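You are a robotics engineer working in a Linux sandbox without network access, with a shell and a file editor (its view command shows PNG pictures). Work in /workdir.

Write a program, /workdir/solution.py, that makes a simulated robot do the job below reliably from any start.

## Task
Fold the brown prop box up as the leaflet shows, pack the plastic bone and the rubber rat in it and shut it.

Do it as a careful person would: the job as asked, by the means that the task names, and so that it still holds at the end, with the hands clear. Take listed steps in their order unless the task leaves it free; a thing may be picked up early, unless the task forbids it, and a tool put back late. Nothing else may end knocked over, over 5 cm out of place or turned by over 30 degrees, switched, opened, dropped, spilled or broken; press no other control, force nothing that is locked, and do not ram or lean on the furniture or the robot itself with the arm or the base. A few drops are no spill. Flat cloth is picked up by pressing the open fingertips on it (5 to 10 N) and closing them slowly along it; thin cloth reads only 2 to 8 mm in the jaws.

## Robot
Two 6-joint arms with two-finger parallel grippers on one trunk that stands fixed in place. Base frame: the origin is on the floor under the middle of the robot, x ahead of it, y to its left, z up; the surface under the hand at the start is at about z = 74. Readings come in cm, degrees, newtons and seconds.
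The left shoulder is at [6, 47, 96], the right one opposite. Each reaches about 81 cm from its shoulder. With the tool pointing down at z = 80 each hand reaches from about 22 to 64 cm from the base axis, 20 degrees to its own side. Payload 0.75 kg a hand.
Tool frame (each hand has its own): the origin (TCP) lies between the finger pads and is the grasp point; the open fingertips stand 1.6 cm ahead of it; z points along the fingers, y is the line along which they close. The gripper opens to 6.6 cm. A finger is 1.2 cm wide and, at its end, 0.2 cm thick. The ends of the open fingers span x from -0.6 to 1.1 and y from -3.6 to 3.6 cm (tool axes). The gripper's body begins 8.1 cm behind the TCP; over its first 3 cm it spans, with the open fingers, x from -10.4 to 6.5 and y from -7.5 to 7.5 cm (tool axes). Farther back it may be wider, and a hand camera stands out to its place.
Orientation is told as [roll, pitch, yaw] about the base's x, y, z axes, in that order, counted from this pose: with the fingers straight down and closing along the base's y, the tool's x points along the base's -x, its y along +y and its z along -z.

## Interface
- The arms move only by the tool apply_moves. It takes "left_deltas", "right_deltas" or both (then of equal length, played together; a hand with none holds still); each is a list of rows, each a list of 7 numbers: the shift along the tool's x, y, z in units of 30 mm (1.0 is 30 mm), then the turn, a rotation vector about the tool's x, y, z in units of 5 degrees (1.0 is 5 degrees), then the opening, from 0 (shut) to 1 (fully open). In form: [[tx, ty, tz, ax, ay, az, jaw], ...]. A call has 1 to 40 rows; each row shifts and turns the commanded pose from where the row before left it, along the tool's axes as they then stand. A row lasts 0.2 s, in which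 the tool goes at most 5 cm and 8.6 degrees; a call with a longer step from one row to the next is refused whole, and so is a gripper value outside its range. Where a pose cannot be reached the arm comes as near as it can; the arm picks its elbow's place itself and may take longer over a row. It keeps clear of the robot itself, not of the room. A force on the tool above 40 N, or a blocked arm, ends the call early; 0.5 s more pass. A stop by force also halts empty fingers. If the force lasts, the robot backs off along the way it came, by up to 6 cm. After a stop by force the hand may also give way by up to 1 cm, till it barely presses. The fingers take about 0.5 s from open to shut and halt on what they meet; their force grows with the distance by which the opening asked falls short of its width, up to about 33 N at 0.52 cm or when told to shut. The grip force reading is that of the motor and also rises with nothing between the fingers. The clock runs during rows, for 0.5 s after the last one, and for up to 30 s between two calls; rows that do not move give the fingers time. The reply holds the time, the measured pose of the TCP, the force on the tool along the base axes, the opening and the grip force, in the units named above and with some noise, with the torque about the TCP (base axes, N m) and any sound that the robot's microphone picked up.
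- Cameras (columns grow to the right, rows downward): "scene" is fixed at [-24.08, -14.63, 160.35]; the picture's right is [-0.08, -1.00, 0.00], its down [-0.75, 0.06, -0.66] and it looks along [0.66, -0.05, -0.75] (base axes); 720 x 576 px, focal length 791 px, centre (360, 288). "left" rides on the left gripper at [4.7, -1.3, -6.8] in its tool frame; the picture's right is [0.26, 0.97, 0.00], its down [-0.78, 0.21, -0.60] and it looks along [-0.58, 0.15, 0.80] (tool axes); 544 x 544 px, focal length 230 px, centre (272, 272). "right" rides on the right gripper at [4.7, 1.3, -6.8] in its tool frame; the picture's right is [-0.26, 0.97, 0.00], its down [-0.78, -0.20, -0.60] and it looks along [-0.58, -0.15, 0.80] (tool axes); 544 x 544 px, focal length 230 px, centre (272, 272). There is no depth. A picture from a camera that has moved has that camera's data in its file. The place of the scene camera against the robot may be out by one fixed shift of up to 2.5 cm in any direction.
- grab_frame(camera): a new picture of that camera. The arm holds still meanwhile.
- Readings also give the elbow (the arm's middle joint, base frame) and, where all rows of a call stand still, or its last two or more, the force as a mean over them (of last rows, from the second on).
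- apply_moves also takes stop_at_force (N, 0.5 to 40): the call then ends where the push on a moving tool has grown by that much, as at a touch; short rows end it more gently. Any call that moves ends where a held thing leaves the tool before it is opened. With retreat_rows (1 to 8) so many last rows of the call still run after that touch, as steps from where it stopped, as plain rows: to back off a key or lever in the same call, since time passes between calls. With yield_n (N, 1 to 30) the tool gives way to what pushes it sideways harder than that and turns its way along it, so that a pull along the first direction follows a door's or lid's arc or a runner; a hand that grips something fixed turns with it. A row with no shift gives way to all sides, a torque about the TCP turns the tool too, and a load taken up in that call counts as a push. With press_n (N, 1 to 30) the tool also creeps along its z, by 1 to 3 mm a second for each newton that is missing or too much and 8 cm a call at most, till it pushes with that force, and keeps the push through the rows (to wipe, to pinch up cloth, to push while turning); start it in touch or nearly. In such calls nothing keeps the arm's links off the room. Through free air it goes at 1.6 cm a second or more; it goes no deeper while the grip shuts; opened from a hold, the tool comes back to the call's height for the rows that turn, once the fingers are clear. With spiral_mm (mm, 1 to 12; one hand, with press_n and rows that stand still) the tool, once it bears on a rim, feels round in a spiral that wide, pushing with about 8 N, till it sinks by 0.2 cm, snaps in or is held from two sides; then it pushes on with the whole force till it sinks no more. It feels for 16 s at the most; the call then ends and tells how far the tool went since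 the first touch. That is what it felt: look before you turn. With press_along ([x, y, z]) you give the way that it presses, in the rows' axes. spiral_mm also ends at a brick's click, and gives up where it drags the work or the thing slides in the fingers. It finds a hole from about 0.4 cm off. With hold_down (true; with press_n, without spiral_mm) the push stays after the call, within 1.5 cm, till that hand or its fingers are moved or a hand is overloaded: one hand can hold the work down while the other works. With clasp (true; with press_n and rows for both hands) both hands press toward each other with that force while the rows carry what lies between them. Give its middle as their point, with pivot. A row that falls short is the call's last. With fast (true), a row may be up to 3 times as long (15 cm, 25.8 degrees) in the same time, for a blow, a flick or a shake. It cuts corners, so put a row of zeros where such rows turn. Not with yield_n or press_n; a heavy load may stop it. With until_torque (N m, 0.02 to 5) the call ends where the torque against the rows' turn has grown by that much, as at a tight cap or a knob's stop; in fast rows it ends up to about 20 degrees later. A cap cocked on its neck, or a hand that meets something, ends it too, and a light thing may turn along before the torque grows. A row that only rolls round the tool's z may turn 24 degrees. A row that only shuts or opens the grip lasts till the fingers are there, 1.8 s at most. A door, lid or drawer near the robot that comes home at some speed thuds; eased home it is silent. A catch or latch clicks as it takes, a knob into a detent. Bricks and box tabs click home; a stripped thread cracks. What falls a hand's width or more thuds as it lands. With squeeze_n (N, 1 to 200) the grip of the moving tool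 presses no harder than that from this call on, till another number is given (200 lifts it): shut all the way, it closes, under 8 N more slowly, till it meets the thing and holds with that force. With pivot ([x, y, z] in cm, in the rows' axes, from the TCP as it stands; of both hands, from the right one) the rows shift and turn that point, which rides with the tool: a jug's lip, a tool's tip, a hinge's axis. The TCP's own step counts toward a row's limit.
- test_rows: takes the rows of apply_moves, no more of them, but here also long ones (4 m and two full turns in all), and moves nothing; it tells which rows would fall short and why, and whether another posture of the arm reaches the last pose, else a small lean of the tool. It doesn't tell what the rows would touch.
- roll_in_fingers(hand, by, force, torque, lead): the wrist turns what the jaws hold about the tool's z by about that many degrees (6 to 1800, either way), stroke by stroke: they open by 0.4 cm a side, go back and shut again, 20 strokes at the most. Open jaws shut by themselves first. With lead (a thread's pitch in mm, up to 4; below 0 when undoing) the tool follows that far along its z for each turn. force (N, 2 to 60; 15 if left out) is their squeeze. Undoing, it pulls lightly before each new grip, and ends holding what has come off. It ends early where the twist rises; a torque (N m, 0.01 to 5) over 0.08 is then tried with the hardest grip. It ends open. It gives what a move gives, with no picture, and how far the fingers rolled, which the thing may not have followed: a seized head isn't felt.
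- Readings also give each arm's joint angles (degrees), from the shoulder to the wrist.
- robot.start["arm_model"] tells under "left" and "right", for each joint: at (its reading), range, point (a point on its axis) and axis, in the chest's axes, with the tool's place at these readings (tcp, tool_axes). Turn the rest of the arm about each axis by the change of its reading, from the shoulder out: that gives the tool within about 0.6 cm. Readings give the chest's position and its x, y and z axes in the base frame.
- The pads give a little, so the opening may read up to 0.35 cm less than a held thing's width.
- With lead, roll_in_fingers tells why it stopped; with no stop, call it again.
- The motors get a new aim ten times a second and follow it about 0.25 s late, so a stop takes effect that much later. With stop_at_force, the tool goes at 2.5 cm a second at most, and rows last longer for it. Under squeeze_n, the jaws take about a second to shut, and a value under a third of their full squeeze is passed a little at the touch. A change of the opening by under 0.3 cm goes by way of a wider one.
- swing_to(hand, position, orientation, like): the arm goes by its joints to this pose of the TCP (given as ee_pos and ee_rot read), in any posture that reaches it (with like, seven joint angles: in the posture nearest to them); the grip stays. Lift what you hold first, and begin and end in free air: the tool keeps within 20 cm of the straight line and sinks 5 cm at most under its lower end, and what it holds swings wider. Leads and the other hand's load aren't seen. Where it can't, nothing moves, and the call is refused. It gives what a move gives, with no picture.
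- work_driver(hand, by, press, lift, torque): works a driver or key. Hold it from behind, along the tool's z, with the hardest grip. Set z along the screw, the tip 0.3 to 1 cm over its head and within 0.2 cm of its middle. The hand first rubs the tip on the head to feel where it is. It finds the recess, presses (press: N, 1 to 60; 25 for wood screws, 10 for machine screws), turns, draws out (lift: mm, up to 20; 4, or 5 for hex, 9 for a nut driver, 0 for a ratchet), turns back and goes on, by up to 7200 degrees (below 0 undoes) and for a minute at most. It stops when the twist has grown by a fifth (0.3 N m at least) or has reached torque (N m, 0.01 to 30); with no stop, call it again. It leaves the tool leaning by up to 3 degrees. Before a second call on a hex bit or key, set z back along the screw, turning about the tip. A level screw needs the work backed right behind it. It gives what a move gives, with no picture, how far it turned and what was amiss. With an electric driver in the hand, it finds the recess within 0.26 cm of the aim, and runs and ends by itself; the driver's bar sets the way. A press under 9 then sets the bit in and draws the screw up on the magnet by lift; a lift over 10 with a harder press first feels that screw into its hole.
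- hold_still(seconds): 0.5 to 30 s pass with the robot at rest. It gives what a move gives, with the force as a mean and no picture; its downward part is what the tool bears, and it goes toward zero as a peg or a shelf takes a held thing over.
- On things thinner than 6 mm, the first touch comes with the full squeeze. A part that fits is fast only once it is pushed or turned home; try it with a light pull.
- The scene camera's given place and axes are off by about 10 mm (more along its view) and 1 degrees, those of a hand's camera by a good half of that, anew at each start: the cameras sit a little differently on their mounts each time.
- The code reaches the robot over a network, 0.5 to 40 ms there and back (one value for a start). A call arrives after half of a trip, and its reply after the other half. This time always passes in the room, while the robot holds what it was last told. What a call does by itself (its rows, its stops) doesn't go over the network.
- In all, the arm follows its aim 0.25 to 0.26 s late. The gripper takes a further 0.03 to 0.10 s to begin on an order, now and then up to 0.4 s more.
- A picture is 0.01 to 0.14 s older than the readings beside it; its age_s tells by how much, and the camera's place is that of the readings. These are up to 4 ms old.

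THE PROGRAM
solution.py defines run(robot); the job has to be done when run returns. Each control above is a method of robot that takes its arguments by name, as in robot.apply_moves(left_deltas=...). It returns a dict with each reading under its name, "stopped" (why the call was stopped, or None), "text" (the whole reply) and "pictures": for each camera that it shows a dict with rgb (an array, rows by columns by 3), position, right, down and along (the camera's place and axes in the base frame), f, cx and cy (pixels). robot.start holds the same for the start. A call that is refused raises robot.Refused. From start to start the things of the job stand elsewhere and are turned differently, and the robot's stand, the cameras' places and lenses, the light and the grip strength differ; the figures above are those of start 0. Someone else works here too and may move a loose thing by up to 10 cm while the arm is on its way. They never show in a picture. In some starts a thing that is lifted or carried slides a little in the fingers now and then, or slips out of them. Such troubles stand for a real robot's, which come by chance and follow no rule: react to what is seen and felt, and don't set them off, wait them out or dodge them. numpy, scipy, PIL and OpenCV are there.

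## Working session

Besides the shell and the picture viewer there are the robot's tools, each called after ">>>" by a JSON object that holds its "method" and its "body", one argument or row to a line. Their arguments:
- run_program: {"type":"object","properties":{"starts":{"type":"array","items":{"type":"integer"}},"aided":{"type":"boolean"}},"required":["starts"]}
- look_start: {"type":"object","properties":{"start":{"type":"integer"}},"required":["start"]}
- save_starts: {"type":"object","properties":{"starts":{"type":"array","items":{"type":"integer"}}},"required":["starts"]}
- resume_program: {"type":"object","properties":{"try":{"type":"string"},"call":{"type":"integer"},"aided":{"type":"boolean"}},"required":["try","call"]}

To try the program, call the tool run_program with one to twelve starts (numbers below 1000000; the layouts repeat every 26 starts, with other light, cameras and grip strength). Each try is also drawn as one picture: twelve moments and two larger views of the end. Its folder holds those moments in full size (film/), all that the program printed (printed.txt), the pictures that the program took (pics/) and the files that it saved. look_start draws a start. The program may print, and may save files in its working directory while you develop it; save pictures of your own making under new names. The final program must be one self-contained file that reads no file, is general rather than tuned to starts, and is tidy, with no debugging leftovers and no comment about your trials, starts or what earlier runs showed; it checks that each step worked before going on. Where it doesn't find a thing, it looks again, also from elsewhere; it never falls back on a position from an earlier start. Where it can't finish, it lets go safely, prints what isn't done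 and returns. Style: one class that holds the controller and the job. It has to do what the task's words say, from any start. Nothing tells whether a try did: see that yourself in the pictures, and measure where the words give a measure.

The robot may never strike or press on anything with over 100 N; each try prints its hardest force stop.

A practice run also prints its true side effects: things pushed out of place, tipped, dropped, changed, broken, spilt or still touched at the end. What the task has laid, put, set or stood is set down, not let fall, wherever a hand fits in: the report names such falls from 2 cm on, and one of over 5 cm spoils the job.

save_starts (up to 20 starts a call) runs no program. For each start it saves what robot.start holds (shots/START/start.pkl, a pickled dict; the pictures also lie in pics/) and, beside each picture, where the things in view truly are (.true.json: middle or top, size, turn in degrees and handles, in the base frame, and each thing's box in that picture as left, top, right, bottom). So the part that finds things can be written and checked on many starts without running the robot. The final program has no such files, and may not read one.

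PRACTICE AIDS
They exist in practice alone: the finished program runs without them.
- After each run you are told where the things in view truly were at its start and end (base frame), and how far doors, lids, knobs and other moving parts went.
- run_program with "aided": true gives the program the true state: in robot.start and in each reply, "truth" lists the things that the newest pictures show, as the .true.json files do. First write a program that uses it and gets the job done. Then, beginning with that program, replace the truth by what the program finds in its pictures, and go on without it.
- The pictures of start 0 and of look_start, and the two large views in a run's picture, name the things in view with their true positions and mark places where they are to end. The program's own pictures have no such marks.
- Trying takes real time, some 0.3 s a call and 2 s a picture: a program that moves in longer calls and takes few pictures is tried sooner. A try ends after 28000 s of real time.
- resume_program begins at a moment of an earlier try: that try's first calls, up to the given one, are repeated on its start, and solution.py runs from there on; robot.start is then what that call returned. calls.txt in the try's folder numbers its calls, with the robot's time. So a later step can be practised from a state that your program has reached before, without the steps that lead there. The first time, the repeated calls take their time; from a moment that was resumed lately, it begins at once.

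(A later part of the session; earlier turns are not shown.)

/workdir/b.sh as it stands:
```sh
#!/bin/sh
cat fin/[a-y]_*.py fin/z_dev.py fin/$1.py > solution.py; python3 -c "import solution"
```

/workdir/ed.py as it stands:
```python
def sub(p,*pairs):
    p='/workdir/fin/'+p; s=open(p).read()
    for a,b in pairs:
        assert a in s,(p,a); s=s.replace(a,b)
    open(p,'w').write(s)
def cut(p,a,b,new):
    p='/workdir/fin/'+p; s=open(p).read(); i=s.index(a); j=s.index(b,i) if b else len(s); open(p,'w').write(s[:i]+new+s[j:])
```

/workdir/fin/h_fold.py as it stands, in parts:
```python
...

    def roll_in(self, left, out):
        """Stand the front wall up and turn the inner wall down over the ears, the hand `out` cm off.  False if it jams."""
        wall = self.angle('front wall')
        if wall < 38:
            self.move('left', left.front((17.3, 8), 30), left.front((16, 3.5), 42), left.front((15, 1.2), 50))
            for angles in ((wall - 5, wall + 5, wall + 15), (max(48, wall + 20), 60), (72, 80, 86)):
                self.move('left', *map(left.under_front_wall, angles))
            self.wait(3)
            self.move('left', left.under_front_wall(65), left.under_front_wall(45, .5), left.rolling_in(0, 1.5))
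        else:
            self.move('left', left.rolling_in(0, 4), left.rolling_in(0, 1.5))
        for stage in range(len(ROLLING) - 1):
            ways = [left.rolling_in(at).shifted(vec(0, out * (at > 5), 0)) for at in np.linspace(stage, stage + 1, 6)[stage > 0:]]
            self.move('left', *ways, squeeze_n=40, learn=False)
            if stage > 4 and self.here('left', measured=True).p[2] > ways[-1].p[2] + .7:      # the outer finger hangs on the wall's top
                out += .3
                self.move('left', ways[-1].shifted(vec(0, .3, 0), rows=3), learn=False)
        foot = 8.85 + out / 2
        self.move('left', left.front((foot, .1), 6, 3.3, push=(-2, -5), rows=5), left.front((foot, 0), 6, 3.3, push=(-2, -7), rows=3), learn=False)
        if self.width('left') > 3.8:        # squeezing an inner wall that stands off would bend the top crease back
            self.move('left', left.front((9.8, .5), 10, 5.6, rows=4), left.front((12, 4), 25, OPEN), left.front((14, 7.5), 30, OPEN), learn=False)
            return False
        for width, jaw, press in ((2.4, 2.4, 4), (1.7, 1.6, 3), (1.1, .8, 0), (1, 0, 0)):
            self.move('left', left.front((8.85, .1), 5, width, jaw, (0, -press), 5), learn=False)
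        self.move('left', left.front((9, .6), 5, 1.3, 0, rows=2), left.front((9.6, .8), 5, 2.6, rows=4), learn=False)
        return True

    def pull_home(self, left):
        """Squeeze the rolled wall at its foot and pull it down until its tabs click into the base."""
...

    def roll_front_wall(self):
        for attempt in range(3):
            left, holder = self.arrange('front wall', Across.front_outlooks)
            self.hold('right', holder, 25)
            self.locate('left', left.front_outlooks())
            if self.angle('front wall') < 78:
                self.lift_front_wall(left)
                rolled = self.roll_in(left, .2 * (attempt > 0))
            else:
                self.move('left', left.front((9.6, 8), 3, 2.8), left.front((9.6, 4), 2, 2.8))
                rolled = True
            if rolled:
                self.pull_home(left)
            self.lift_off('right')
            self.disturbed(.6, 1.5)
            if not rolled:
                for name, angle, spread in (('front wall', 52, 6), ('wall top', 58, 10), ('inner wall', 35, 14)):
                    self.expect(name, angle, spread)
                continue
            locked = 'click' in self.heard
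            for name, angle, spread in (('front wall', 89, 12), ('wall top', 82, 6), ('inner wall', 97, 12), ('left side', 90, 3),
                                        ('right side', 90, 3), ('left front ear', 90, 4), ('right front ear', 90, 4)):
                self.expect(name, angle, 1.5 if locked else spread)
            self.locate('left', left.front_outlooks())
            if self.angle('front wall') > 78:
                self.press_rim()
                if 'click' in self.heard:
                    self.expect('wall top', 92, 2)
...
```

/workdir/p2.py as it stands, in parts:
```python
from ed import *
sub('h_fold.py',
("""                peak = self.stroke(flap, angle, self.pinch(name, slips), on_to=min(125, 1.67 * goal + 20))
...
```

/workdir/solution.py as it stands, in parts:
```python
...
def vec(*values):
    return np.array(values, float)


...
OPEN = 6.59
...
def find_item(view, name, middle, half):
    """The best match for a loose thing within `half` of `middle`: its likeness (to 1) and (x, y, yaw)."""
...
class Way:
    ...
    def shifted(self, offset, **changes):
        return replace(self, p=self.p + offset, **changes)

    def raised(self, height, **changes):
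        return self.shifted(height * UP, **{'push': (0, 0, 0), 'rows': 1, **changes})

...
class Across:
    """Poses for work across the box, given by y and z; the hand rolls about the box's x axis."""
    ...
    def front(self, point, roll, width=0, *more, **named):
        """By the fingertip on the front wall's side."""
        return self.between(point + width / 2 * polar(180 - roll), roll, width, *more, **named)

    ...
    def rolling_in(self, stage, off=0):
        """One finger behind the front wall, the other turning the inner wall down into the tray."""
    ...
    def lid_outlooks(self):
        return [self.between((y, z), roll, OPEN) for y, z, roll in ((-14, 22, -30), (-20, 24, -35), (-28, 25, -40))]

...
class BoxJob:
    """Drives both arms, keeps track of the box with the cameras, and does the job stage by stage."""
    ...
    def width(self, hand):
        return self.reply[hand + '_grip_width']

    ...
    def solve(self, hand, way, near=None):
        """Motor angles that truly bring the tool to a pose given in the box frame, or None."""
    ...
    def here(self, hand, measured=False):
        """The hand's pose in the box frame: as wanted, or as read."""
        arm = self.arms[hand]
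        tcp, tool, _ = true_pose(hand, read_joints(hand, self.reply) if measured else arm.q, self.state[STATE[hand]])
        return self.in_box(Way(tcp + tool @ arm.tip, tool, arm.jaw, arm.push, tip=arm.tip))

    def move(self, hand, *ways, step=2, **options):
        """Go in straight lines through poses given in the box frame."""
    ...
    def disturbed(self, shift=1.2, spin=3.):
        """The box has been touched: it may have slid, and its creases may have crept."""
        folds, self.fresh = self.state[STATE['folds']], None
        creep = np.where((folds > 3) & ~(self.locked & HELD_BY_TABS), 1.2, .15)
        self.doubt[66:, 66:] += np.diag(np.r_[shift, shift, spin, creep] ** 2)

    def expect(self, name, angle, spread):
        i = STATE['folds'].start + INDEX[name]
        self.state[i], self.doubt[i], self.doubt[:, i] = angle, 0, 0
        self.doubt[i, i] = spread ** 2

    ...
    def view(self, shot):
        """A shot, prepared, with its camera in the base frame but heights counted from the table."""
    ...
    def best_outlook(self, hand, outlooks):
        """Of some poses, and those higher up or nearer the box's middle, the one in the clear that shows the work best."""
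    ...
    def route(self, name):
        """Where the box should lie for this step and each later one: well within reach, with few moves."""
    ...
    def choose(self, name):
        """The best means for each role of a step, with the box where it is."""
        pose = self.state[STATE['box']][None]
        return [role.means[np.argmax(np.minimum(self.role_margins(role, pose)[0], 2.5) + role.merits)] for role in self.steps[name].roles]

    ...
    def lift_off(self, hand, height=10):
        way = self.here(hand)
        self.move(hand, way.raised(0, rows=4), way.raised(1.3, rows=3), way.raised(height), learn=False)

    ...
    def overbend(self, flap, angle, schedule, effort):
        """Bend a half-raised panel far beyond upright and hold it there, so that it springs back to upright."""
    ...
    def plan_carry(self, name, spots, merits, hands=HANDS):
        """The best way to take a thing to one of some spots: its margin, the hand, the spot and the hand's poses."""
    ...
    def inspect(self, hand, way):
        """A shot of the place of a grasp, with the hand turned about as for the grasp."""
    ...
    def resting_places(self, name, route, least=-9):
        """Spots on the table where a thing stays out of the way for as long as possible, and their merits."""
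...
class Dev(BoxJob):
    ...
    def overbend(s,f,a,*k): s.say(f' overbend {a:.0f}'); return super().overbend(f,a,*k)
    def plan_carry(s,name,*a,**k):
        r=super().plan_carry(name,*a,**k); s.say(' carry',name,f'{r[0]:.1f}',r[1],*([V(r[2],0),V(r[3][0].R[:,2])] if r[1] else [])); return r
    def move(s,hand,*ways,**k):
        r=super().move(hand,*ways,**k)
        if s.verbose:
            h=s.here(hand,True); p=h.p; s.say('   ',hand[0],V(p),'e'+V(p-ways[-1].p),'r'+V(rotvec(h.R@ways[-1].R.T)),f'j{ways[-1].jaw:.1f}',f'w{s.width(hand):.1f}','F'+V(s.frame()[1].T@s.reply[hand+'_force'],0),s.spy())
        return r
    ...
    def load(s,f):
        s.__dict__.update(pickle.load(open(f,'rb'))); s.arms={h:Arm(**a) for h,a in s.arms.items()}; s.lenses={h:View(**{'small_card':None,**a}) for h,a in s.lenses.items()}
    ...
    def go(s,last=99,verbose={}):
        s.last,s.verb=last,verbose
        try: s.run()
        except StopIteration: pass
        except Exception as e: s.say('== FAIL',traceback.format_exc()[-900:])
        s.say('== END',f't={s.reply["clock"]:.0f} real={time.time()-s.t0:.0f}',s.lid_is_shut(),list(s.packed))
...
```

```bash
cd /workdir; for s in 2 21 29 6; do echo "--- $s"; awk '/== 9 /{f=1} /== 10 /{f=0} f' runs/079_start$s/log.txt | grep -E 'click|SETB|END|look l ok.*(wt|iw)=|j0.0 w[0-9]' | grep -v ' r (' | cut -c1-150 | awk '{ if ($0 ~ /j0.0 w/) printf "%s ", $(NF-1); else print "\n" $0 }' | grep -v '^$' | sed 's/ls=.*fw=/fw=/' | head -24; done
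```

```text
--- 2
w1.4 w1.4 w1.4 w1.4 
#334   look l ok 137:0.92 (36,-10,7)e(0.4,0.4,0.2) lfe=89~2/82 wt=48~3/1 iw=17~4/71
#339   look l ok 112:0.94 (36,-10,7)e(0.4,0.4,0.3) lfe=89~2/82 wt=48~4/1 iw=17~4/71
w0.2 w0.2 
#346   look l ok 95:0.82 96:0.91 (36,-10,7)e(0.4,0.3,0.1) fw=19~1/21 wt=48~4/1 i
w0.0 w0.0 w0.0 w0.0 w3.7 w3.8 w3.8 w3.7 w3.7 w3.7 w3.7 w3.7 
#385   look l ok 140:0.70 145:0.80 (36,-10,8)e(0.1,1.0,0.7) fw=57~2/51 wt=82~6/6
#391   look l ok 97:0.75 98:0.75 (36,-10,8)e(0.1,0.9,0.8) fw=56~1/51 wt=81~6/6 i
w2.2 w2.1 w2.1 w2.0 w2.0 w2.0 w2.0 w2.0 
#437   look l ok 140:0.80 138:0.80 (36,-10,8)e(0.1,1.2,-0.1) fw=62~2/52 wt=82~6/
#443   look l ok 95:0.75 94:0.74 (36,-10,8)e(0.1,1.2,0.0) fw=62~1/52 wt=81~6/13 
w2.0 w2.1 w2.1 w2.0 w2.0 w2.0 w2.0 w2.0 
#496   look l ok 114:0.75 111:0.77 (35,-10,6)e(0.1,0.9,0.1) fw=59~1/52 wt=82~6/1
#496 == SETBACK locking the front wall the tabs of the front wall do not lock
#506   look l ok 121:0.76 123:0.77 (35,-10,6)e(0.2,0.9,0.2) fw=57~1/52 wt=81~6/1
#513   look l ok 153:0.97 (35,-10,6)e(0.3,0.9,-0.1) lfe=90~2/83 rfe=92~2/86 wt=81~6/12 iw=96~5/82
w2.1 w3.7 w3.6 w3.5 w3.5 w3.5 w3.5 w3.5 
#564   look l ok 130:0.66 137:0.81 (34,-10,7)e(0.1,1.4,0.5) fw=63~2/52 wt=82~6/1
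#570   look l ok 96:0.76 98:0.77 (34,-10,7)e(0.1,1.4,0.7) fw=63~1/52 wt=81~6/10 
w2.1 w2.1 w2.1 w2.0 w2.0 w2.0 w2.0 w2.0 
#612   look l ok 135:0.70 141:0.82 (34,-10,8)e(0.1,1.4,0.8) fw=64~1/52 wt=82~6/1
#618   look l ok 92:0.75 93:0.75 (34,-10,8)e(0.0,1.3,0.9) fw=63~1/52 wt=81~6/12 
w2.1 w2.4 w2.2 w2.1 w2.1 w2.0 w2.0 w2.0 
#660   look l ok 143:0.78 145:0.83 (34,-9,8)e(0.2,1.5,0.1) fw=64~2/52 wt=87~5/13
--- 21
w1.5 w1.5 w1.5 w1.5 
#281   look l ok 134:0.95 (38,-8,9)e(0.3,0.2,0.9) wt=50~4/12 iw=21~4/62
#286   look l ok 105:0.95 (38,-8,9)e(0.4,0.1,0.9) wt=49~4/12 iw=20~4/62
w0.2 w0.2 
#293   look l ok 82:0.86 (38,-8,9)e(0.4,0.1,0.9) fw=21~1/22 wt=49~4/12 iw=21~4/62
w0.0 w0.0 w0.0 w0.0 w2.3 w2.4 w2.1 w2.0 w2.0 w2.0 w2.0 w2.0 
#338   look l ok 181:0.70 209:0.88 (37,-10,12)e(0.1,0.7,-0.2) fw=56~1/52 wt=81~5
#340   look l ok 116:0.83 (37,-10,12)e(0.2,0.6,-0.3) rs=77~1/86 lfe=90~4/83 rfe=90~3/84 wt=81~5/13 iw=95~6/79
#348   look l ok 185:0.96 (37,-11,12)e(0.3,0.5,-0.2) ls=89~1/84 rs=74~1/86 lfe=90~4/83 rfe=90~3/84 wt=81~6/13 iw=95~6/79
w2.9 w2.3 w2.3 w2.0 w2.0 w2.0 w2.0 w2.0 
#413   look l ok 95:0.67 102:0.82 (36,-12,14)e(0.3,1.8,-1.0) fw=70~2/52 wt=82~6/
#426   look l ok 160:0.83 (38,-8,7)e(0.4,1.1,-0.1) lfe=94~1/83 rfe=94~1/84 fw=63~1/51 wt=82~6/14 iw=95~5/81
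#433   look l ok 161:0.90 (38,-8,7)e(0.5,0.9,-0.4) lfe=94~2/83 rfe=93~2/84 fw=61~1/51 wt=82~6/14 iw=95~5/81
w3.8 w4.0 w4.0 w3.9 w3.9 w3.9 w3.9 w3.9 
#479   look l ok 106:0.51 113:0.80 (37,-9,9)e(0.2,2.0,0.0) fw=73~1/52 wt=82~8/10
#479 == SETBACK locking the front wall the tabs of the front wall do not lock
#489   look l ok 117:0.57 147:0.79 (37,-11,10)e(0.4,0.1,0.5) fw=50~1/52 wt=94~17
#496   look l ok 173:0.93 (37,-11,9)e(0.5,0.1,0.1) lfe=97~5/83 rfe=104~1/84 wt=89~16/10 iw=132~15/81
w2.1 w2.1 w2.1 w2.0 w2.0 w2.0 w2.0 w2.0 
#560   look l ok 135:0.89 (36,-13,11)e(0.3,1.9,-0.3) lfe=90~4/83 rfe=90~4/84 fw=72~1/52 wt=82~6/13 iw=97~12/81
#573   look l ok 110:0.77 114:0.75 (38,-8,7)e(0.4,0.8,0.0) fw=58~1/52 wt=81~7/13
#580   look l ok 145:0.95 (38,-8,7)e(0.4,0.6,-0.5) lfe=91~1/83 rfe=90~1/84 lbe=73~2/83 rbe=75~2/83 fw=57~1/51 wt=81~7/13 iw=98~5/81
w2.0 w2.1 w2.1 w2.0 w2.0 w2.0 w2.0 w2.0 
#630   look l ok 134:0.73 192:0.92 (37,-10,9)e(0.2,0.5,0.0) fw=54~2/52 wt=83~10/
--- 29
#362   look l ok 87:0.93 (38,-9,11)e(-0.6,0.0,-0.1) wt=49~3/5 iw=18~4/67
w0.2 w0.2 
#369   look l ok 88:0.95 (39,-9,11)e(-0.3,0.0,-0.1) fw=19~1/22 wt=50~3/5 iw=19~4/65
w0.0 w0.0 w0.0 w0.0 w3.2 w1.6 w1.6 w0.7 w0.8 w0.6 w0.2 w0.2 
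#420   look l ok 186:0.90 (39,-10,10)e(-0.7,0.5,-0.5) fw=55~1/51 wt=84~6/1 iw=108~6/42
#430   look l ok 162:0.93 (39,-10,11)e(-0.6,0.4,-0.5) ls=88~1/82 wt=85~6/1 iw=109~6/42
w2.1 w2.2 w2.1 w2.0 w2.0 w2.0 w2.0 w2.0 
#490   look l ok 185:0.93 (38,-10,10)e(-0.6,0.3,-0.9) fw=54~1/52 wt=82~6/16 iw=97~8/80
#500   look l ok 163:0.92 (38,-10,10)e(-0.6,0.3,-0.9) ls=88~1/83 lfe=90~4/82 wt=82~6/16 iw=97~8/80
w2.0 w2.1 w2.1 w2.0 w2.0 w2.0 w2.0 w2.0 
#552   look l ok 121:0.79 131:0.88 (38,-9,11)e(-0.5,0.7,-0.8) fw=59~2/52 wt=87~5
#552 == SETBACK locking the front wall the tabs of the front wall do not lock
#563   look l ok 94:0.74 100:0.75 (38,-10,11)e(-0.7,0.5,-0.8) fw=57~1/52 wt=87~5
#570   look l ok 166:0.90 (38,-10,11)e(-0.6,0.4,-0.9) lfe=90~4/82 rfe=91~3/85 lbe=74~2/80 wt=86~6/16 iw=117~5/80
w2.0 w2.1 w2.1 w2.0 w2.0 w2.0 w2.0 w2.0 
#615   look l ok 90:0.71 123:0.87 (37,-8,12)e(-1.0,1.9,-0.9) fw=75~1/52 wt=82~6/
#623   look l ok 137:0.70 174:0.87 (37,-9,12)e(-0.7,0.5,-1.1) fw=57~2/52 wt=93
#625   look l ok 127:0.77 132:0.80 (38,-9,12)e(-0.6,0.5,-1.1) fw=57~1/52 wt=90
w2.1 w2.3 w2.3 w2.1 w2.1 w2.1 w2.1 w2.1 
#664   look l ok 187:0.83 (37,-9,12)e(-0.9,0.8,-0.6) lfe=90~4/82 rfe=90~4/85 lbe=70~4/80 rbe=85~3/83 fw=61~1/52 wt=88~5/16 iw=124~5/80
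#670   look l ok 112:0.73 113:0.74 (37,-9,12)e(-1.0,0.8,-0.7) fw=60~1/52 wt=87~5
w3.8 w3.7 w3.7 w3.4 w3.4 w3.3 w3.3 w3.3 
#710   look l ok 163:0.78 152:0.75 (37,-9,13)e(-1.0,1.0,-0.5) fw=62~2/52 wt=88~5
#710 == SETBACK locking the front wall the tabs of the front wall do not lock
--- 6
#324   look l ok 118:0.94 (36,-10,14)e(0.7,0.1,0.7) rbe=83~2/88 wt=52~3/24 iw=17~4/50
w0.2 w0.2 
#331   look l ok 100:0.95 (37,-10,14)e(0.8,0.1,0.6) fw=20~1/20 wt=52~4/24 iw=17~4/50
w0.0 w0.0 w0.0 w0.0 w3.7 w3.7 w3.7 w3.7 w3.7 w3.7 w3.6 w3.6 
#370   look l ok 177:0.85 (36,-10,14)e(0.4,0.7,0.6) lfe=90~4/82 rfe=90~4/83 fw=58~1/51 wt=86~5/20 iw=116~5/58
#378   look l ok 156:0.93 (37,-10,13)e(0.6,0.6,0.3) lfe=90~4/82 rfe=90~3/83 fw=56~1/51 wt=86~6/20 iw=117~5/58
w2.1 w2.1 w2.1 w2.0 w2.0 w2.0 w2.0 w2.0 
#434   look l ok 149:0.73 154:0.87 (36,-10,13)e(0.6,0.6,0.0) fw=60~2/52 wt=81~6/
#440   look l ok 94:0.72 95:0.73 (36,-10,13)e(0.5,0.6,0.0) fw=59~1/52 wt=81~6/18
w2.1 w2.1 w2.1 w2.0 w2.0 w2.0 w2.0 w2.0 
#491   look l ok 162:0.87 (36,-10,12)e(0.5,0.7,0.2) lfe=90~4/82 rfe=90~4/86 rbe=83~2/88 fw=59~1/52 wt=81~6/23 iw=94~11/80
#491 == SETBACK locking the front wall the tabs of the front wall do not lock
#499   look l ok 115:0.65 122:0.81 (36,-10,12)e(0.6,0.7,0.2) fw=59~2/52 wt=81~8/
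#504   look l ok 115:0.78 115:0.79 (36,-10,12)e(0.5,0.6,0.2) fw=59~1/52 wt=81~8/
w2.1 w3.2 w2.8 w2.1 w2.1 w2.1 w2.1 w2.1 
#538   look l ok 160:0.78 155:0.78 (35,-9,12)e(0.5,0.9,0.1) fw=61~1/52 wt=88~5/1
#544   look l ok 113:0.73 115:0.74 (35,-9,12)e(0.5,0.8,0.3) fw=60~1/52 wt=88~5/1
w2.1 w2.1 w2.1 w2.0 w2.0 w2.0 w2.0 w2.0 
#600   look l ok 158:0.88 (35,-10,12)e(0.5,0.9,-0.4) lfe=90~4/82 rfe=90~4/86 fw=61~2/52 wt=81~6/23 iw=94~9/80
#606   look l ok 107:0.79 106:0.78 (35,-10,12)e(0.5,0.8,-0.4) fw=61~1/52 wt=81~6
w2.1 w2.9 w2.2 w2.1 w2.1 w2.1 w2.1 w2.1 
#654   look l ok 166:0.86 (34,-9,12)e(0.5,0.7,-0.3) lfe=90~4/82 rfe=90~4/86 fw=59~1/52 wt=81~6/22 iw=94~11/80
#654 == SETBACK locking the front wall the tabs of the front wall do not lock
#662   look l ok 116:0.51 123:0.81 (35,-9,12)e(0.6,0.6,-0.3) fw=57~2/52 wt=80~7/
```

```bash
cd /workdir; cat > /tmp/e.py <<'E'
from ed import *
sub('h_fold.py',
 ("""    def roll_in(self, left, out):
        \"\"\"Stand the front wall up and turn the inner wall down over the ears, the hand `out` cm off.  False if it jams.\"\"\"
""","""    def roll_in(self, left):
        \"\"\"Stand the front wall up and turn the inner wall down over the ears.\"\"\"
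"""),
 ("""            ways = [left.rolling_in(at).shifted(vec(0, out * (at > 5), 0)) for at in np.linspace(stage, stage + 1, 6)[stage > 0:]]
            self.move('left', *ways, squeeze_n=40, learn=False)
            if stage > 4 and self.here('left', measured=True).p[2] > ways[-1].p[2] + .7:      # the outer finger hangs on the wall's top
                out += .3
                self.move('left', ways[-1].shifted(vec(0, .3, 0), rows=3), learn=False)
        foot = 8.85 + out / 2
        self.move('left', left.front((foot, .1), 6, 3.3, push=(-2, -5), rows=5), left.front((foot, 0), 6, 3.3, push=(-2, -7), rows=3), learn=False)
        if self.width('left') > 3.8:        # squeezing an inner wall that stands off would bend the top crease back
            self.move('left', left.front((9.8, .5), 10, 5.6, rows=4), left.front((12, 4), 25, OPEN), left.front((14, 7.5), 30, OPEN), learn=False)
            return False
""","""            self.move('left', *map(left.rolling_in, np.linspace(stage, stage + 1, 6)[stage > 0:]), squeeze_n=40, learn=False)
        self.move('left', left.front((8.85, .1), 6, 3.3, push=(-2, -5), rows=5), left.front((8.85, 0), 6, 3.3, push=(-2, -7), rows=3), learn=False)
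"""),
 ("""left.front((9.6, .8), 5, 2.6, rows=4), learn=False)
        return True
""","""left.front((9.6, .8), 5, 2.6, rows=4), learn=False)
"""),
 ("""    def roll_front_wall(self):
        for attempt in range(3):
""","""    def roll_front_wall(self):
        for _ in range(3):
"""),
 ("""                rolled = self.roll_in(left, .2 * (attempt > 0))
            else:
                self.move('left', left.front((9.6, 8), 3, 2.8), left.front((9.6, 4), 2, 2.8))
                rolled = True
            if rolled:
                self.pull_home(left)
            self.lift_off('right')
            self.disturbed(.6, 1.5)
            if not rolled:
                for name, angle, spread in (('front wall', 52, 6), ('wall top', 58, 10), ('inner wall', 35, 14)):
                    self.expect(name, angle, spread)
                continue
""","""                self.roll_in(left)
            else:
                self.move('left', left.front((9.6, 8), 3, 2.8), left.front((9.6, 4), 2, 2.8))
            self.pull_home(left)
            self.lift_off('right')
            self.disturbed(.6, 1.5)
"""))
E
PYTHONPATH=. python3 /tmp/e.py; ./b.sh x2
cat > t56.py <<'E'
import pickle,glob,re,sys,numpy as np,cv2,inspect
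import solution as S
def job(d):
    s=S.BoxJob.__new__(S.BoxJob); s.state=d['state'].copy(); s.doubt=d['doubt'].copy(); s.colours=dict(d['colours']); s.lenses={}; return s
for run in sorted(glob.glob('runs/081_*')+glob.glob('runs/079_*'))[int(sys.argv[1])::2]:
    fs=sorted(glob.glob(run+'/shot*.pkl'))[:7]; last=pickle.load(open(fs[-1],'rb')); vs=[]
    for f in fs[:6]:
        d=pickle.load(open(f,'rb')); c,p,q=d['shot']; p=dict(p); p['rgb']=cv2.imdecode(p['rgb'],1); vs.append(job(last).view((c,p,q)))
    o=[]
    for n in (S.BONE,S.RAT):
        t=np.array(last['T'][n]['centre'][:2]); r=[S.find_item(v,n,S.vec(48,2),30) for v in vs if v]
        g=[s for s,p in r if p is not None and np.linalg.norm(p[:2]-t)<3]; b=[s for s,p in r if p is not None and np.linalg.norm(p[:2]-t)>=3]
        o.append(f'{max(g,default=0):.2f}/{max(b,default=0):.2f}')
    print(run[5:],*o,flush=True)
E
(timeout 100 python3 t56.py 0 > /tmp/a0 & timeout 100 python3 t56.py 1 > /tmp/a1; wait); cat /tmp/a0 /tmp/a1 | paste - - -
```

```text
079_start13 0.88/0.46 0.85/0.38	079_start19 0.84/0.45 0.81/0.00	079_start21 0.88/0.00 0.84/0.00
079_start36 0.85/0.51 0.83/0.49	079_start40 0.87/0.50 0.85/0.00	079_start6 0.81/0.51 0.84/0.00
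081_start26 0.74/0.57 0.87/0.37	081_start28 0.81/0.48 0.83/0.39	081_start31 0.87/0.00 0.86/0.00
081_start37 0.89/0.54 0.84/0.60	081_start46 0.89/0.00 0.85/0.00	081_start49 0.83/0.00 0.84/0.62
079_start18 0.87/0.52 0.00/0.83	079_start2 0.87/0.49 0.84/0.00	079_start29 0.84/0.52 0.83/0.56
079_start4 0.83/0.45 0.83/0.32	079_start51 0.82/0.00 0.83/0.61	079_start8 0.82/0.56 0.85/0.00
081_start27 0.88/0.55 0.87/0.44	081_start29 0.85/0.52 0.84/0.56	081_start33 0.88/0.00 0.86/0.00
081_start42 0.86/0.63 0.82/0.51	081_start47 0.89/0.00 0.86/0.59	081_start51 0.81/0.00 0.83/0.61
```

```bash
cd /workdir; cat > t57.py <<'E'
import pickle,numpy as np,os,types
import solution as S
os.chdir('/tmp/w')
start=pickle.load(open('/workdir/shots/0/start.pkl','rb'))
s=S.Dev(types.SimpleNamespace(start=start)); s.load('/workdir/runs/081_start28/state592.pkl')
m,hand,spot,ways=s.plan_carry(S.RAT,*s.resting_places(S.RAT,s.route('lid')))
s.travel=lambda h,w:print('travel',w.p,s.solve(h,w)); s.shoot=lambda h:0
s.inspect(hand,ways[0]); s.inspect(hand,ways[-1].raised(-7.4))
print(s.best_outlook('right',S.Across(2.5,-1,10).lid_outlooks()).p)
s.load('/workdir/runs/081_start29/state203.pkl'); flap,=s.choose('left side')
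s.move=lambda h,*w,**k:print(len(w),np.round([np.linalg.norm(x.push) for x in w])) or True; s.wait=print
s.overbend(flap,68,S.WALL_BENDING,0); s.overbend(flap,68,S.WALL_BENDING,2)
E
python3 t57.py
cat > f.sh <<'E'
#!/bin/sh
cat fin/[a-y]_*.py > solution.py; printf '\n\ndef run(robot):\n    BoxJob(robot).run()\n' >> solution.py; python3 -c "import solution"
E
chmod +x f.sh; ./f.sh; python3 - <<'E'
import ast,re,collections
src=open('/workdir/solution.py').read(); t=ast.parse(src)
words=collections.Counter(re.findall(r'\w+',src))
names=[n.name for n in ast.walk(t) if isinstance(n,(ast.FunctionDef,ast.ClassDef))]+[x.id for n in t.body if isinstance(n,ast.Assign) for tt in n.targets for x in ast.walk(tt) if isinstance(x,ast.Name)]+[a.asname or a.name for n in t.body if isinstance(n,(ast.Import,ast.ImportFrom)) for a in n.names]
print([n for n in names if words[n]<2], len(src.split('\n')), max(map(len,src.split('\n'))))
E
head -30 solution.py; grep -n -i -E 'truth|open\(|pickle|start [0-9]|trial|debug' solution.py
```

```text
travel [-4.3  13.12 23.07] [-76.08  35.4   61.2   38.56  96.34 -69.8 ]
travel [-10.85  20.58  13.2 ] [-80.03  18.52 104.96  33.15  65.1  -61.91]
[  0.87 -12.17  24.  ]
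3 [0. 0. 0.]
2 [ 3. 14.]
19 [14. 14. 14. 14. 14. 14. 14. 14. 15. 15. 16. 16. 16. 17. 17. 18. 19. 19. 20.]
7
9 [16. 15. 14. 13. 12. 12. 11. 11.  7.]
2 [0. 0.]
3 [0. 0. 0.]
2 [ 3. 26.]
19 [26. 26. 26. 26. 26. 26. 26. 26. 27. 27. 28. 28. 28. 29. 29. 30. 31. 31. 32.]
15
9 [26. 24. 24. 23. 22. 21. 21. 21. 13.]
2 [0. 0.]
[] 2268 153
"""Fold a flat mailer box, pack a bone and a rat in it and shut it, with two arms.

Lengths are in cm, angles in degrees, forces in N.  The box frame has its origin under the
middle of the base; +Y points to the rolled front wall, -Y to the lid, and +Z is up.
"""
import re
from collections import Counter
from contextlib import suppress
from dataclasses import dataclass, replace
from functools import partial
from itertools import product

import cv2
import numpy as np
from scipy.ndimage import minimum_filter
from scipy.spatial import cKDTree
from scipy.spatial.transform import Rotation


# ---------------------------------------------------------------- small geometry

def vec(*values):
    return np.array(values, float)


def unit(v):
    v = np.asarray(v, float)
    return v / np.maximum(np.linalg.norm(v, axis=-1, keepdims=True), 1e-12)


496:        trial = folds.copy()
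497:        trial[index] = angle
498:        return likeness(view, trial) - ((angle - mean) / spread) ** 2
```

```bash
cd /workdir; cp solution.py final_a.py; cat > fin/x2.py <<'E'
def run(robot):
    Dev(robot).go(verbose={i:1 for i in range(2,17)})
E
./b.sh x2
```

```text
(no output)
```

>>> {"method": "run_program", "body": {
  "starts": [108,109,110,111,112,113,114,115,116,117,118,119]
}}

```text
start 108: the program ran to its end; ended at 1452 s after 569 calls; force stops 2, the hardest at 40 N; side effects: none; picture: runs/082_start108/film.png
truly, at the start (base frame, cm): brown prop box middle [50.7, -17.1, 74.1], turned -172.0 degrees; plastic bone middle [38.7, 10.1, 75.2], turned -147.0 degrees; brown prop box inside top [50.7, -17.2, 74.3], turned -172.0 degrees; rubber rat middle [54.7, 8.7, 75.3], turned 175.0 degrees; brown prop box right side middle [40.2, -18.6, 74.1], turned to 0.0 degrees (shut 90.0, open 0.0); brown prop box right front ear middle [38.6, -7.5, 74.1], turned to -0.0 degrees (shut 90.0, open 0.0); brown prop box right back ear middle [41.8, -29.6, 74.1], turned to 0.0 degrees (shut 90.0, open 0.0); brown prop box front wall middle [49.1, -6.0, 74.1], turned to -0.0 degrees (shut 90.0, open 0.0); brown prop box wall top middle [48.7, -3.3, 74.1], turned to -0.0 degrees (shut 90.0, open 0.0); brown prop box inner wall middle [48.3, -0.6, 74.1], turned to 0.0 degrees (shut 90.0, open 0.0); brown prop box back wall middle [52.3, -28.1, 74.1], turned to -0.0 degrees (shut 90.0, open 0.0); brown prop box left side middle [61.2, -15.5, 74.1], turned to 0.0 degrees (shut 90.0, open 0.0); brown prop box right lid wing middle [44.4, -40.3, 74.1], turned to 0.0 degrees (shut 90.0, open 0.0); brown prop box left front ear middle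 [59.6, -4.4, 74.1], turned to -0.0 degrees (shut 90.0, open 0.0); brown prop box lid middle [53.8, -38.6, 74.1], turned to 0.0 degrees (shut 90.0, open 0.0); brown prop box left back ear middle [62.8, -26.5, 74.1], turned to 0.0 degrees (shut 90.0, open 0.0)
truly, at the end (base frame, cm): brown prop box middle [41.4, -7.4, 74.1], turned -175.0 degrees; plastic bone middle [38.4, -9.0, 75.5], turned -85.0 degrees; brown prop box inside top [41.4, -7.5, 74.3], turned -175.0 degrees; rubber rat middle [43.6, -9.2, 75.6], turned 103.0 degrees; brown prop box wall top middle [40.7, 1.0, 79.0], turned to 94.2 degrees (shut 90.0, open 0.0); brown prop box right back ear middle [36.7, -16.1, 76.6], turned to 89.4 degrees (shut 90.0, open 0.0); brown prop box front wall middle [40.7, 1.3, 76.6], turned to 89.4 degrees (shut 90.0, open 0.0); brown prop box inner wall middle [40.7, 0.6, 76.6], turned to 85.0 degrees (shut 90.0, open 0.0); brown prop box lid flap middle [40.8, 0.1, 76.4], turned to 85.0 degrees (shut 90.0, open 0.0); brown prop box back wall middle [42.1, -16.1, 76.6], turned to 87.6 degrees (shut 90.0, open 0.0); brown prop box right side middle [33.3, -8.0, 76.6], turned to 89.7 degrees (shut 90.0, open 0.0); brown prop box right lid wing middle [34.1, -8.4, 76.8], turned to 99.2 degrees (shut 90.0, open 0.0); brown prop box left back ear middle [47.5, -15.2, 76.6], turned to 89.4 degrees (shut 90.0, open 0.0)
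truly, parts that move: brown prop box right side turns from 90 (shut) to 0 (open) degrees: 0 at the start, 0 to 145.3 on the way, 89.7 at the end; brown prop box right front ear turns from 90 (shut) to 0 (open) degrees: -0 at the start, -20.4 to 145.2 on the way, 89.6 at the end; brown prop box right back ear turns from 90 (shut) to 0 (open) degrees: 0 at the start, -20.7 to 148.2 on the way, 89.4 at the end; brown prop box front wall turns from 90 (shut) to 0 (open) degrees: -0 at the start, -0.2 to 89.7 on the way, 89.4 at the end; brown prop box wall top turns from 90 (shut) to 0 (open) degrees: -0 at the start, -0.1 to 109.6 on the way, 94.2 at the end; brown prop box inner wall turns from 90 (shut) to 0 (open) degrees: 0 at the start, -0.1 to 104 on the way, 85 at the end; brown prop box back wall turns from 90 (shut) to 0 (open) degrees: -0 at the start, -0.4 to 90.5 on the way, 87.6 at the end; brown prop box left side turns from 90 (shut) to 0 (open) degrees: 0 at the start, 0 to 139.6 on the way, 89.7 at the end
0 s: finding the things
29 s: measuring the right hand
57 s: raising the right side
204 s: raising the left side
354 s: turning the left front ear in
426 s: turning the right front ear in
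482 s: turning the left back ear in
560 s: turning the right back ear in
614 s: creasing the top of the front wall
745 s: locking the front wall
922 s: raising the left lid wing
1118 s: raising the right lid wing
1222 s: creasing the lid flap
1276 s: raising the back wall
1318 s: packing the rubber rat
1346 s: packing the plastic bone
1373 s: shutting the lid

start 109: the program ran to its end; ended at 1516 s after 596 calls; force stops 3, the hardest at 40 N; side effects: none; picture: runs/082_start109/film.png
truly, at the start (base frame, cm): brown prop box middle [38.4, -9.1, 74.1], turned 166.0 degrees; plastic bone middle [41.1, 16.5, 75.2], turned 2.0 degrees; brown prop box inside top [38.3, -9.2, 74.3], turned 166.0 degrees; rubber rat middle [59.1, 7.3, 75.3], turned 78.0 degrees; brown prop box back wall middle [35.7, -19.9, 74.1], turned to -0.0 degrees (shut 90.0, open 0.0); brown prop box left back ear middle [46.0, -22.3, 74.1], turned to 0.0 degrees (shut 90.0, open 0.0); brown prop box left side middle [48.7, -11.6, 74.1], turned to 0.0 degrees (shut 90.0, open 0.0); brown prop box right back ear middle [25.4, -17.3, 74.1], turned to 0.0 degrees (shut 90.0, open 0.0); brown prop box right side middle [28.0, -6.5, 74.1], turned to 0.0 degrees (shut 90.0, open 0.0); brown prop box lid middle [33.1, -30.1, 74.1], turned to 0.0 degrees (shut 90.0, open 0.0); brown prop box left lid wing middle [42.4, -32.8, 74.1], turned to 0.0 degrees (shut 90.0, open 0.0); brown prop box front wall middle [41.0, 1.7, 74.1], turned to -0.0 degrees (shut 90.0, open 0.0); brown prop box right lid wing middle [23.7, -28.1, 74.1], turned to 0.0 degrees (shut 90.0, open 0.0); brown prop box left front ear middle [51.3, -0.7, 74.1], turned to -0.0 degrees (shut 90.0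, open 0.0); brown prop box wall top middle [41.7, 4.5, 74.1], turned to -0.0 degrees (shut 90.0, open 0.0); brown prop box right front ear middle [30.8, 4.4, 74.1], turned to -0.0 degrees (shut 90.0, open 0.0)
truly, at the end (base frame, cm): brown prop box middle [41.8, -8.0, 74.1], turned -176.0 degrees; plastic bone middle [39.9, -8.9, 75.5], turned 95.0 degrees; brown prop box inside top [41.8, -8.2, 74.3], turned -176.0 degrees; rubber rat middle [45.0, -10.5, 75.6], turned 111.0 degrees; brown prop box right back ear middle [37.1, -16.7, 76.6], turned to 89.6 degrees (shut 90.0, open 0.0); brown prop box wall top middle [41.2, 0.3, 79.0], turned to 90.6 degrees (shut 90.0, open 0.0); brown prop box back wall middle [42.5, -16.7, 76.6], turned to 89.6 degrees (shut 90.0, open 0.0); brown prop box front wall middle [41.2, 0.7, 76.6], turned to 89.4 degrees (shut 90.0, open 0.0); brown prop box inner wall middle [41.2, -0.1, 76.6], turned to 88.6 degrees (shut 90.0, open 0.0); brown prop box lid flap middle [41.3, -0.4, 76.4], turned to 87.4 degrees (shut 90.0, open 0.0); brown prop box left back ear middle [47.9, -15.9, 76.6], turned to 89.6 degrees (shut 90.0, open 0.0)
truly, parts that move: brown prop box back wall turns from 90 (shut) to 0 (open) degrees: -0 at the start, -0.3 to 90.5 on the way, 89.6 at the end; brown prop box left back ear turns from 90 (shut) to 0 (open) degrees: 0 at the start, -5.7 to 136.8 on the way, 89.6 at the end; brown prop box left side turns from 90 (shut) to 0 (open) degrees: 0 at the start, 0 to 138.1 on the way, 89.5 at the end; brown prop box right back ear turns from 90 (shut) to 0 (open) degrees: 0 at the start, -11 to 144.5 on the way, 89.6 at the end; brown prop box right side turns from 90 (shut) to 0 (open) degrees: 0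 at the start, 0 to 141.3 on the way, 89.5 at the end; brown prop box lid turns from 90 (shut) to 0 (open) degrees: 0 at the start, -0.4 to 92.7 on the way, 92.7 at the end; brown prop box left lid wing turns from 90 (shut) to 0 (open) degrees: 0 at the start, 0 to 168.5 on the way, 95.4 at the end; brown prop box front wall turns from 90 (shut) to 0 (open) degrees: -0 at the start, -0.2 to 90.5 on the way, 89.4 at the end
0 s: finding the things
29 s: measuring the right hand
68 s: raising the right side
207 s: raising the left side
376 s: turning the left front ear in
431 s: turning the right front ear in
486 s: turning the left back ear in
564 s: turning the right back ear in
620 s: creasing the top of the front wall
714 s: locking the front wall
895 s: raising the left lid wing
1064 s: raising the right lid wing
1165 s: creasing the lid flap
1248 s: raising the back wall
1287 s: packing the rubber rat
1402 s: packing the plastic bone
1432 s: shutting the lid

start 110: the program ran to its end; ended at 1511 s after 610 calls; force stops 25, the hardest at 46 N; side effects: none; picture: runs/082_start110/film.png
truly, at the start (base frame, cm): brown prop box middle [46.8, -8.8, 74.1], turned -173.0 degrees; plastic bone middle [30.3, 12.5, 75.2], turned -115.0 degrees; brown prop box inside top [46.8, -9.0, 74.3], turned -173.0 degrees; rubber rat middle [59.5, 12.9, 75.3], turned 117.0 degrees; brown prop box right side middle [36.2, -10.1, 74.1], turned to 0.0 degrees (shut 90.0, open 0.0); brown prop box right front ear middle [34.9, 1.1, 74.1], turned to -0.0 degrees (shut 90.0, open 0.0); brown prop box right back ear middle [37.6, -21.1, 74.1], turned to 0.0 degrees (shut 90.0, open 0.0); brown prop box front wall middle [45.5, 2.2, 74.1], turned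 to -0.0 degrees (shut 90.0, open 0.0); brown prop box back wall middle [48.1, -19.9, 74.1], turned to -0.0 degrees (shut 90.0, open 0.0); brown prop box wall top middle [45.2, 5.0, 74.1], turned to -0.0 degrees (shut 90.0, open 0.0); brown prop box inner wall middle [44.8, 7.7, 74.1], turned to 0.0 degrees (shut 90.0, open 0.0); brown prop box right lid wing middle [39.8, -31.9, 74.1], turned to 0.0 degrees (shut 90.0, open 0.0); brown prop box left side middle [57.3, -7.6, 74.1], turned to 0.0 degrees (shut 90.0, open 0.0); brown prop box lid middle [49.3, -30.4, 74.1], turned to 0.0 degrees (shut 90.0, open 0.0); brown prop box left front ear middle [56.0, 3.6, 74.1], turned to -0.0 degrees (shut 90.0, open 0.0); brown prop box left back ear middle [58.6, -18.6, 74.1], turned to 0.0 degrees (shut 90.0, open 0.0)
truly, at the end (base frame, cm): brown prop box middle [43.2, -19.5, 74.1], turned -173.0 degrees; plastic bone middle [40.2, -20.7, 75.5], turned 108.0 degrees; brown prop box inside top [43.2, -19.7, 74.3], turned -173.0 degrees; rubber rat middle [45.8, -21.1, 75.6], turned 109.0 degrees; brown prop box right back ear middle [38.8, -28.4, 76.6], turned to 89.4 degrees (shut 90.0, open 0.0); brown prop box back wall middle [44.2, -28.2, 76.6], turned to 87.5 degrees (shut 90.0, open 0.0); brown prop box right lid wing middle [35.9, -20.8, 77.0], turned to 99.0 degrees (shut 90.0, open 0.0); brown prop box right side middle [35.1, -20.5, 76.6], turned to 89.8 degrees (shut 90.0, open 0.0); brown prop box lid middle [43.3, -20.2, 78.9], turned to 93.6 degrees (shut 90.0, open 0.0); brown prop box left back ear middle [49.5, -27.2, 76.6], turned to 89.4 degrees (shut 90.0, open 0.0); brown prop box left lid wing middle [50.7, -19.1, 77.0], turned to 95.6 degrees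 (shut 90.0, open 0.0); brown prop box wall top middle [42.3, -11.2, 79.0], turned to 94.0 degrees (shut 90.0, open 0.0); brown prop box left side middle [51.3, -18.6, 76.6], turned to 89.8 degrees (shut 90.0, open 0.0); brown prop box lid flap middle [42.4, -12.0, 76.7], turned to 86.1 degrees (shut 90.0, open 0.0)
truly, parts that move: brown prop box right side turns from 90 (shut) to 0 (open) degrees: 0 at the start, 0 to 145.3 on the way, 89.8 at the end; brown prop box right front ear turns from 90 (shut) to 0 (open) degrees: -0 at the start, -20.6 to 142.9 on the way, 89.6 at the end; brown prop box right back ear turns from 90 (shut) to 0 (open) degrees: 0 at the start, -20.9 to 147.7 on the way, 89.4 at the end; brown prop box front wall turns from 90 (shut) to 0 (open) degrees: -0 at the start, -0.4 to 91 on the way, 89.4 at the end; brown prop box back wall turns from 90 (shut) to 0 (open) degrees: -0 at the start, -1.3 to 90.5 on the way, 87.5 at the end; brown prop box wall top turns from 90 (shut) to 0 (open) degrees: -0 at the start, -0.1 to 102.8 on the way, 94 at the end; brown prop box inner wall turns from 90 (shut) to 0 (open) degrees: 0 at the start, 0 to 108.7 on the way, 85.1 at the end; brown prop box right lid wing turns from 90 (shut) to 0 (open) degrees: 0 at the start, 0 to 167.9 on the way, 99 at the end
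0 s: finding the things
29 s: measuring the right hand
66 s: raising the right side
194 s: raising the left side
342 s: turning the left front ear in
395 s: turning the right front ear in
468 s: turning the left back ear in
523 s: turning the right back ear in
577 s: creasing the top of the front wall
669 s: locking the front wall
840 s: raising the left lid wing
1011 s: raising the right lid wing
1218 s: creasing the lid flap
1293 s: raising the back wall
1332 s: packing the rubber rat
1375 s: packing the plastic bone
1406 s: shutting the lid

start 111: the program ran to its end; ended at 1531 s after 600 calls; force stops 4, the hardest at 40 N; side effects: none; picture: runs/082_start111/film.png
truly, at the start (base frame, cm): brown prop box middle [49.1, -19.3, 74.1], turned 168.0 degrees; plastic bone middle [43.5, 10.1, 75.2], turned 59.0 degrees; brown prop box inside top [49.1, -19.5, 74.3], turned 168.0 degrees; rubber rat middle [57.7, 8.7, 75.3], turned 136.0 degrees; brown prop box right back ear middle [36.5, -28.0, 74.1], turned to 0.0 degrees (shut 90.0, open 0.0); brown prop box right front ear middle [41.0, -6.1, 74.1], turned to -0.0 degrees (shut 90.0, open 0.0); brown prop box right side middle [38.7, -17.1, 74.1], turned to 0.0 degrees (shut 90.0, open 0.0); brown prop box right lid wing middle [35.2, -38.9, 74.1], turned to 0.0 degrees (shut 90.0, open 0.0); brown prop box back wall middle [46.8, -30.2, 74.1], turned to -0.0 degrees (shut 90.0, open 0.0); brown prop box inner wall middle [52.5, -3.0, 74.1], turned to 0.0 degrees (shut 90.0, open 0.0); brown prop box wall top middle [52.0, -5.7, 74.1], turned to -0.0 degrees (shut 90.0, open 0.0); brown prop box lid middle [44.6, -40.6, 74.1], turned to 0.0 degrees (shut 90.0, open 0.0);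 brown prop box front wall middle [51.4, -8.4, 74.1], turned to -0.0 degrees (shut 90.0, open 0.0); brown prop box left back ear middle [57.2, -32.3, 74.1], turned to 0.0 degrees (shut 90.0, open 0.0); brown prop box left side middle [59.5, -21.5, 74.1], turned to 0.0 degrees (shut 90.0, open 0.0); brown prop box lid flap middle [42.6, -50.5, 74.1], turned to 0.0 degrees (shut 90.0, open 0.0)
truly, at the end (base frame, cm): brown prop box middle [38.4, -9.9, 74.2], turned 179.0 degrees; plastic bone middle [36.1, -11.3, 75.5], turned 99.0 degrees; brown prop box inside top [38.4, -10.1, 74.3], turned 179.0 degrees; rubber rat middle [41.1, -12.7, 75.6], turned 105.0 degrees; brown prop box right back ear middle [32.8, -18.2, 76.6], turned to 89.4 degrees (shut 90.0, open 0.0); brown prop box back wall middle [38.2, -18.7, 76.6], turned to 87.6 degrees (shut 90.0, open 0.0); brown prop box wall top middle [38.5, -1.6, 79.0], turned to 95.0 degrees (shut 90.0, open 0.0); brown prop box left back ear middle [43.7, -18.3, 76.6], turned to 89.4 degrees (shut 90.0, open 0.0); brown prop box front wall middle [38.5, -1.2, 76.6], turned to 89.4 degrees (shut 90.0, open 0.0); brown prop box inner wall middle [38.5, -1.9, 76.6], turned to 84.2 degrees (shut 90.0, open 0.0); brown prop box lid flap middle [38.5, -2.4, 76.4], turned to 85.0 degrees (shut 90.0, open 0.0); brown prop box lid middle [38.4, -10.6, 78.7], turned to 94.7 degrees (shut 90.0, open 0.0); brown prop box right lid wing middle [31.0, -10.3, 76.8], turned to 98.9 degrees (shut 90.0, open 0.0); brown prop box right side middle [30.2, -9.8, 76.6], turned to 89.9 degrees (shut 90.0, open 0.0)
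truly, parts that move: brown prop box right back ear turns from 90 (shut) to 0 (open) degrees: 0 at the start, -23.4 to 147.6 on the way, 89.4 at the end; brown prop box right front ear turns from 90 (shut) to 0 (open) degrees: -0 at the start, -23 to 142.7 on the way, 89.6 at the end; brown prop box right side turns from 90 (shut) to 0 (open) degrees: 0 at the start, 0 to 146.2 on the way, 89.9 at the end; brown prop box right lid wing turns from 90 (shut) to 0 (open) degrees: 0 at the start, 0 to 167.7 on the way, 98.9 at the end; brown prop box back wall turns from 90 (shut) to 0 (open) degrees: -0 at the start, -0.4 to 90.5 on the way, 87.6 at the end; brown prop box inner wall turns from 90 (shut) to 0 (open) degrees: 0 at the start, -0.6 to 104.8 on the way, 84.2 at the end; brown prop box wall top turns from 90 (shut) to 0 (open) degrees: -0 at the start, -0.1 to 108.4 on the way, 95 at the end; brown prop box lid turns from 90 (shut) to 0 (open) degrees: 0 at the start, -0.8 to 94.7 on the way, 94.7 at the end
0 s: finding the things
28 s: measuring the right hand
70 s: raising the right side
194 s: raising the left side
319 s: turning the left front ear in
388 s: turning the right front ear in
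442 s: turning the left back ear in
496 s: turning the right back ear in
552 s: creasing the top of the front wall
667 s: locking the front wall
831 s: raising the left lid wing
945 s: raising the right lid wing
1120 s: creasing the lid flap
1289 s: raising the back wall
1356 s: packing the rubber rat
1402 s: packing the plastic bone
1452 s: shutting the lid

start 112: the program ran to its end; ended at 1667 s after 662 calls; force stops 26, the hardest at 45 N; side effects: none; picture: runs/082_start112/film.png
truly, at the start (base frame, cm): brown prop box middle [37.9, -22.0, 74.1], turned 165.0 degrees; plastic bone middle [37.6, 9.8, 75.2], turned -63.0 degrees; brown prop box inside top [37.9, -22.1, 74.3], turned 165.0 degrees; rubber rat middle [52.9, 9.7, 75.3], turned -1.0 degrees; brown prop box left side middle [48.1, -24.8, 74.1], turned to -0.0 degrees (shut 90.0, open 0.0); brown prop box left back ear middle [45.2, -35.5, 74.1], turned to 0.0 degrees (shut 90.0, open 0.0); brown prop box back wall middle [35.0, -32.7, 74.1], turned to -0.0 degrees (shut 90.0, open 0.0); brown prop box left front ear middle [51.1, -14.0, 74.1], turned to -0.0 degrees (shut 90.0, open 0.0); brown prop box front wall middle [40.9, -11.3, 74.1], turned to -0.0 degrees (shut 90.0, open 0.0); brown prop box wall top middle [41.6, -8.6, 74.1], turned to -0.0 degrees (shut 90.0, open 0.0); brown prop box right side middle [27.7, -19.2, 74.1], turned to -0.0 degrees (shut 90.0, open 0.0); brown prop box right back ear middle [24.7, -29.8, 74.1], turned to 0.0 degrees (shut 90.0, open 0.0); brown prop box inner wall middle [42.3, -5.9, 74.1], turned to 0.0 degrees (shut 90.0, open 0.0); brown prop box right front ear middle [30.7, -8.3, 74.1], turned to -0.0 degrees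 (shut 90.0, open 0.0); brown prop box left lid wing middle [41.3, -45.8, 74.1], turned to 0.0 degrees (shut 90.0, open 0.0); brown prop box lid middle [32.1, -42.9, 74.1], turned to 0.0 degrees (shut 90.0, open 0.0)
truly, at the end (base frame, cm): brown prop box middle [37.7, -21.3, 74.1], turned -177.0 degrees; plastic bone middle [34.7, -22.7, 75.5], turned 101.0 degrees; brown prop box inside top [37.7, -21.5, 74.3], turned -177.0 degrees; rubber rat middle [40.0, -21.7, 75.6], turned -76.0 degrees; brown prop box right back ear middle [32.7, -29.9, 76.6], turned to 89.4 degrees (shut 90.0, open 0.0); brown prop box back wall middle [38.1, -30.1, 76.6], turned to 87.6 degrees (shut 90.0, open 0.0); brown prop box left back ear middle [43.5, -29.4, 76.6], turned to 89.4 degrees (shut 90.0, open 0.0); brown prop box lid middle [37.8, -22.1, 78.7], turned to 94.7 degrees (shut 90.0, open 0.0); brown prop box right lid wing middle [30.4, -22.1, 76.8], turned to 99.3 degrees (shut 90.0, open 0.0); brown prop box right side middle [29.6, -21.7, 76.6], turned to 89.8 degrees (shut 90.0, open 0.0); brown prop box left lid wing middle [45.2, -21.5, 76.8], turned to 96.8 degrees (shut 90.0, open 0.0); brown prop box left side middle [45.9, -21.0, 76.6], turned to 89.8 degrees (shut 90.0, open 0.0); brown prop box wall top middle [37.4, -13.0, 79.0], turned to 94.2 degrees (shut 90.0, open 0.0); brown prop box lid flap middle [37.4, -13.8, 76.4], turned to 85.0 degrees (shut 90.0, open 0.0); brown prop box inner wall middle [37.4, -13.4, 76.6], turned to 84.9 degrees (shut 90.0, open 0.0); brown prop box front wall middle [37.3, -12.7, 76.6], turned to 89.4 degrees (shut 90.0, open 0.0)
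truly, parts that move: brown prop box left side turns from 90 (shut) to 0 (open) degrees: -0 at the start, -0 to 141.1 on the way, 89.8 at the end; brown prop box left back ear turns from 90 (shut) to 0 (open) degrees: 0 at the start, -10.5 to 140.2 on the way, 89.4 at the end; brown prop box back wall turns from 90 (shut) to 0 (open) degrees: -0 at the start, -0.5 to 90.5 on the way, 87.6 at the end; brown prop box left front ear turns from 90 (shut) to 0 (open) degrees: -0 at the start, -10.2 to 139.3 on the way, 89.6 at the end; brown prop box front wall turns from 90 (shut) to 0 (open) degrees: -0 at the start, -0.2 to 90.5 on the way, 89.4 at the end; brown prop box wall top turns from 90 (shut) to 0 (open) degrees: -0 at the start, -0.1 to 111.3 on the way, 94.2 at the end; brown prop box right side turns from 90 (shut) to 0 (open) degrees: -0 at the start, -0 to 145 on the way, 89.8 at the end; brown prop box right back ear turns from 90 (shut) to 0 (open) degrees: 0 at the start, -20.1 to 147.7 on the way, 89.4 at the end
0 s: finding the things
32 s: measuring the right hand
74 s: raising the right side
189 s: raising the left side
316 s: turning the left front ear in
374 s: turning the right front ear in
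427 s: turning the left back ear in
499 s: turning the right back ear in
558 s: creasing the top of the front wall
651 s: locking the front wall
821 s: raising the left lid wing
1012 s: raising the right lid wing
1207 s: creasing the lid flap
1293 s: raising the back wall
1332 s: packing the rubber rat
1461 s: packing the plastic bone
Setback in packing the plastic bone: the right hand cannot get a view of its work
1529 s: packing the plastic bone
1559 s: shutting the lid

start 113: the program ran to its end; ended at 1342 s after 521 calls; force stops 5, the hardest at 46 N; side effects: none; picture: runs/082_start113/film.png
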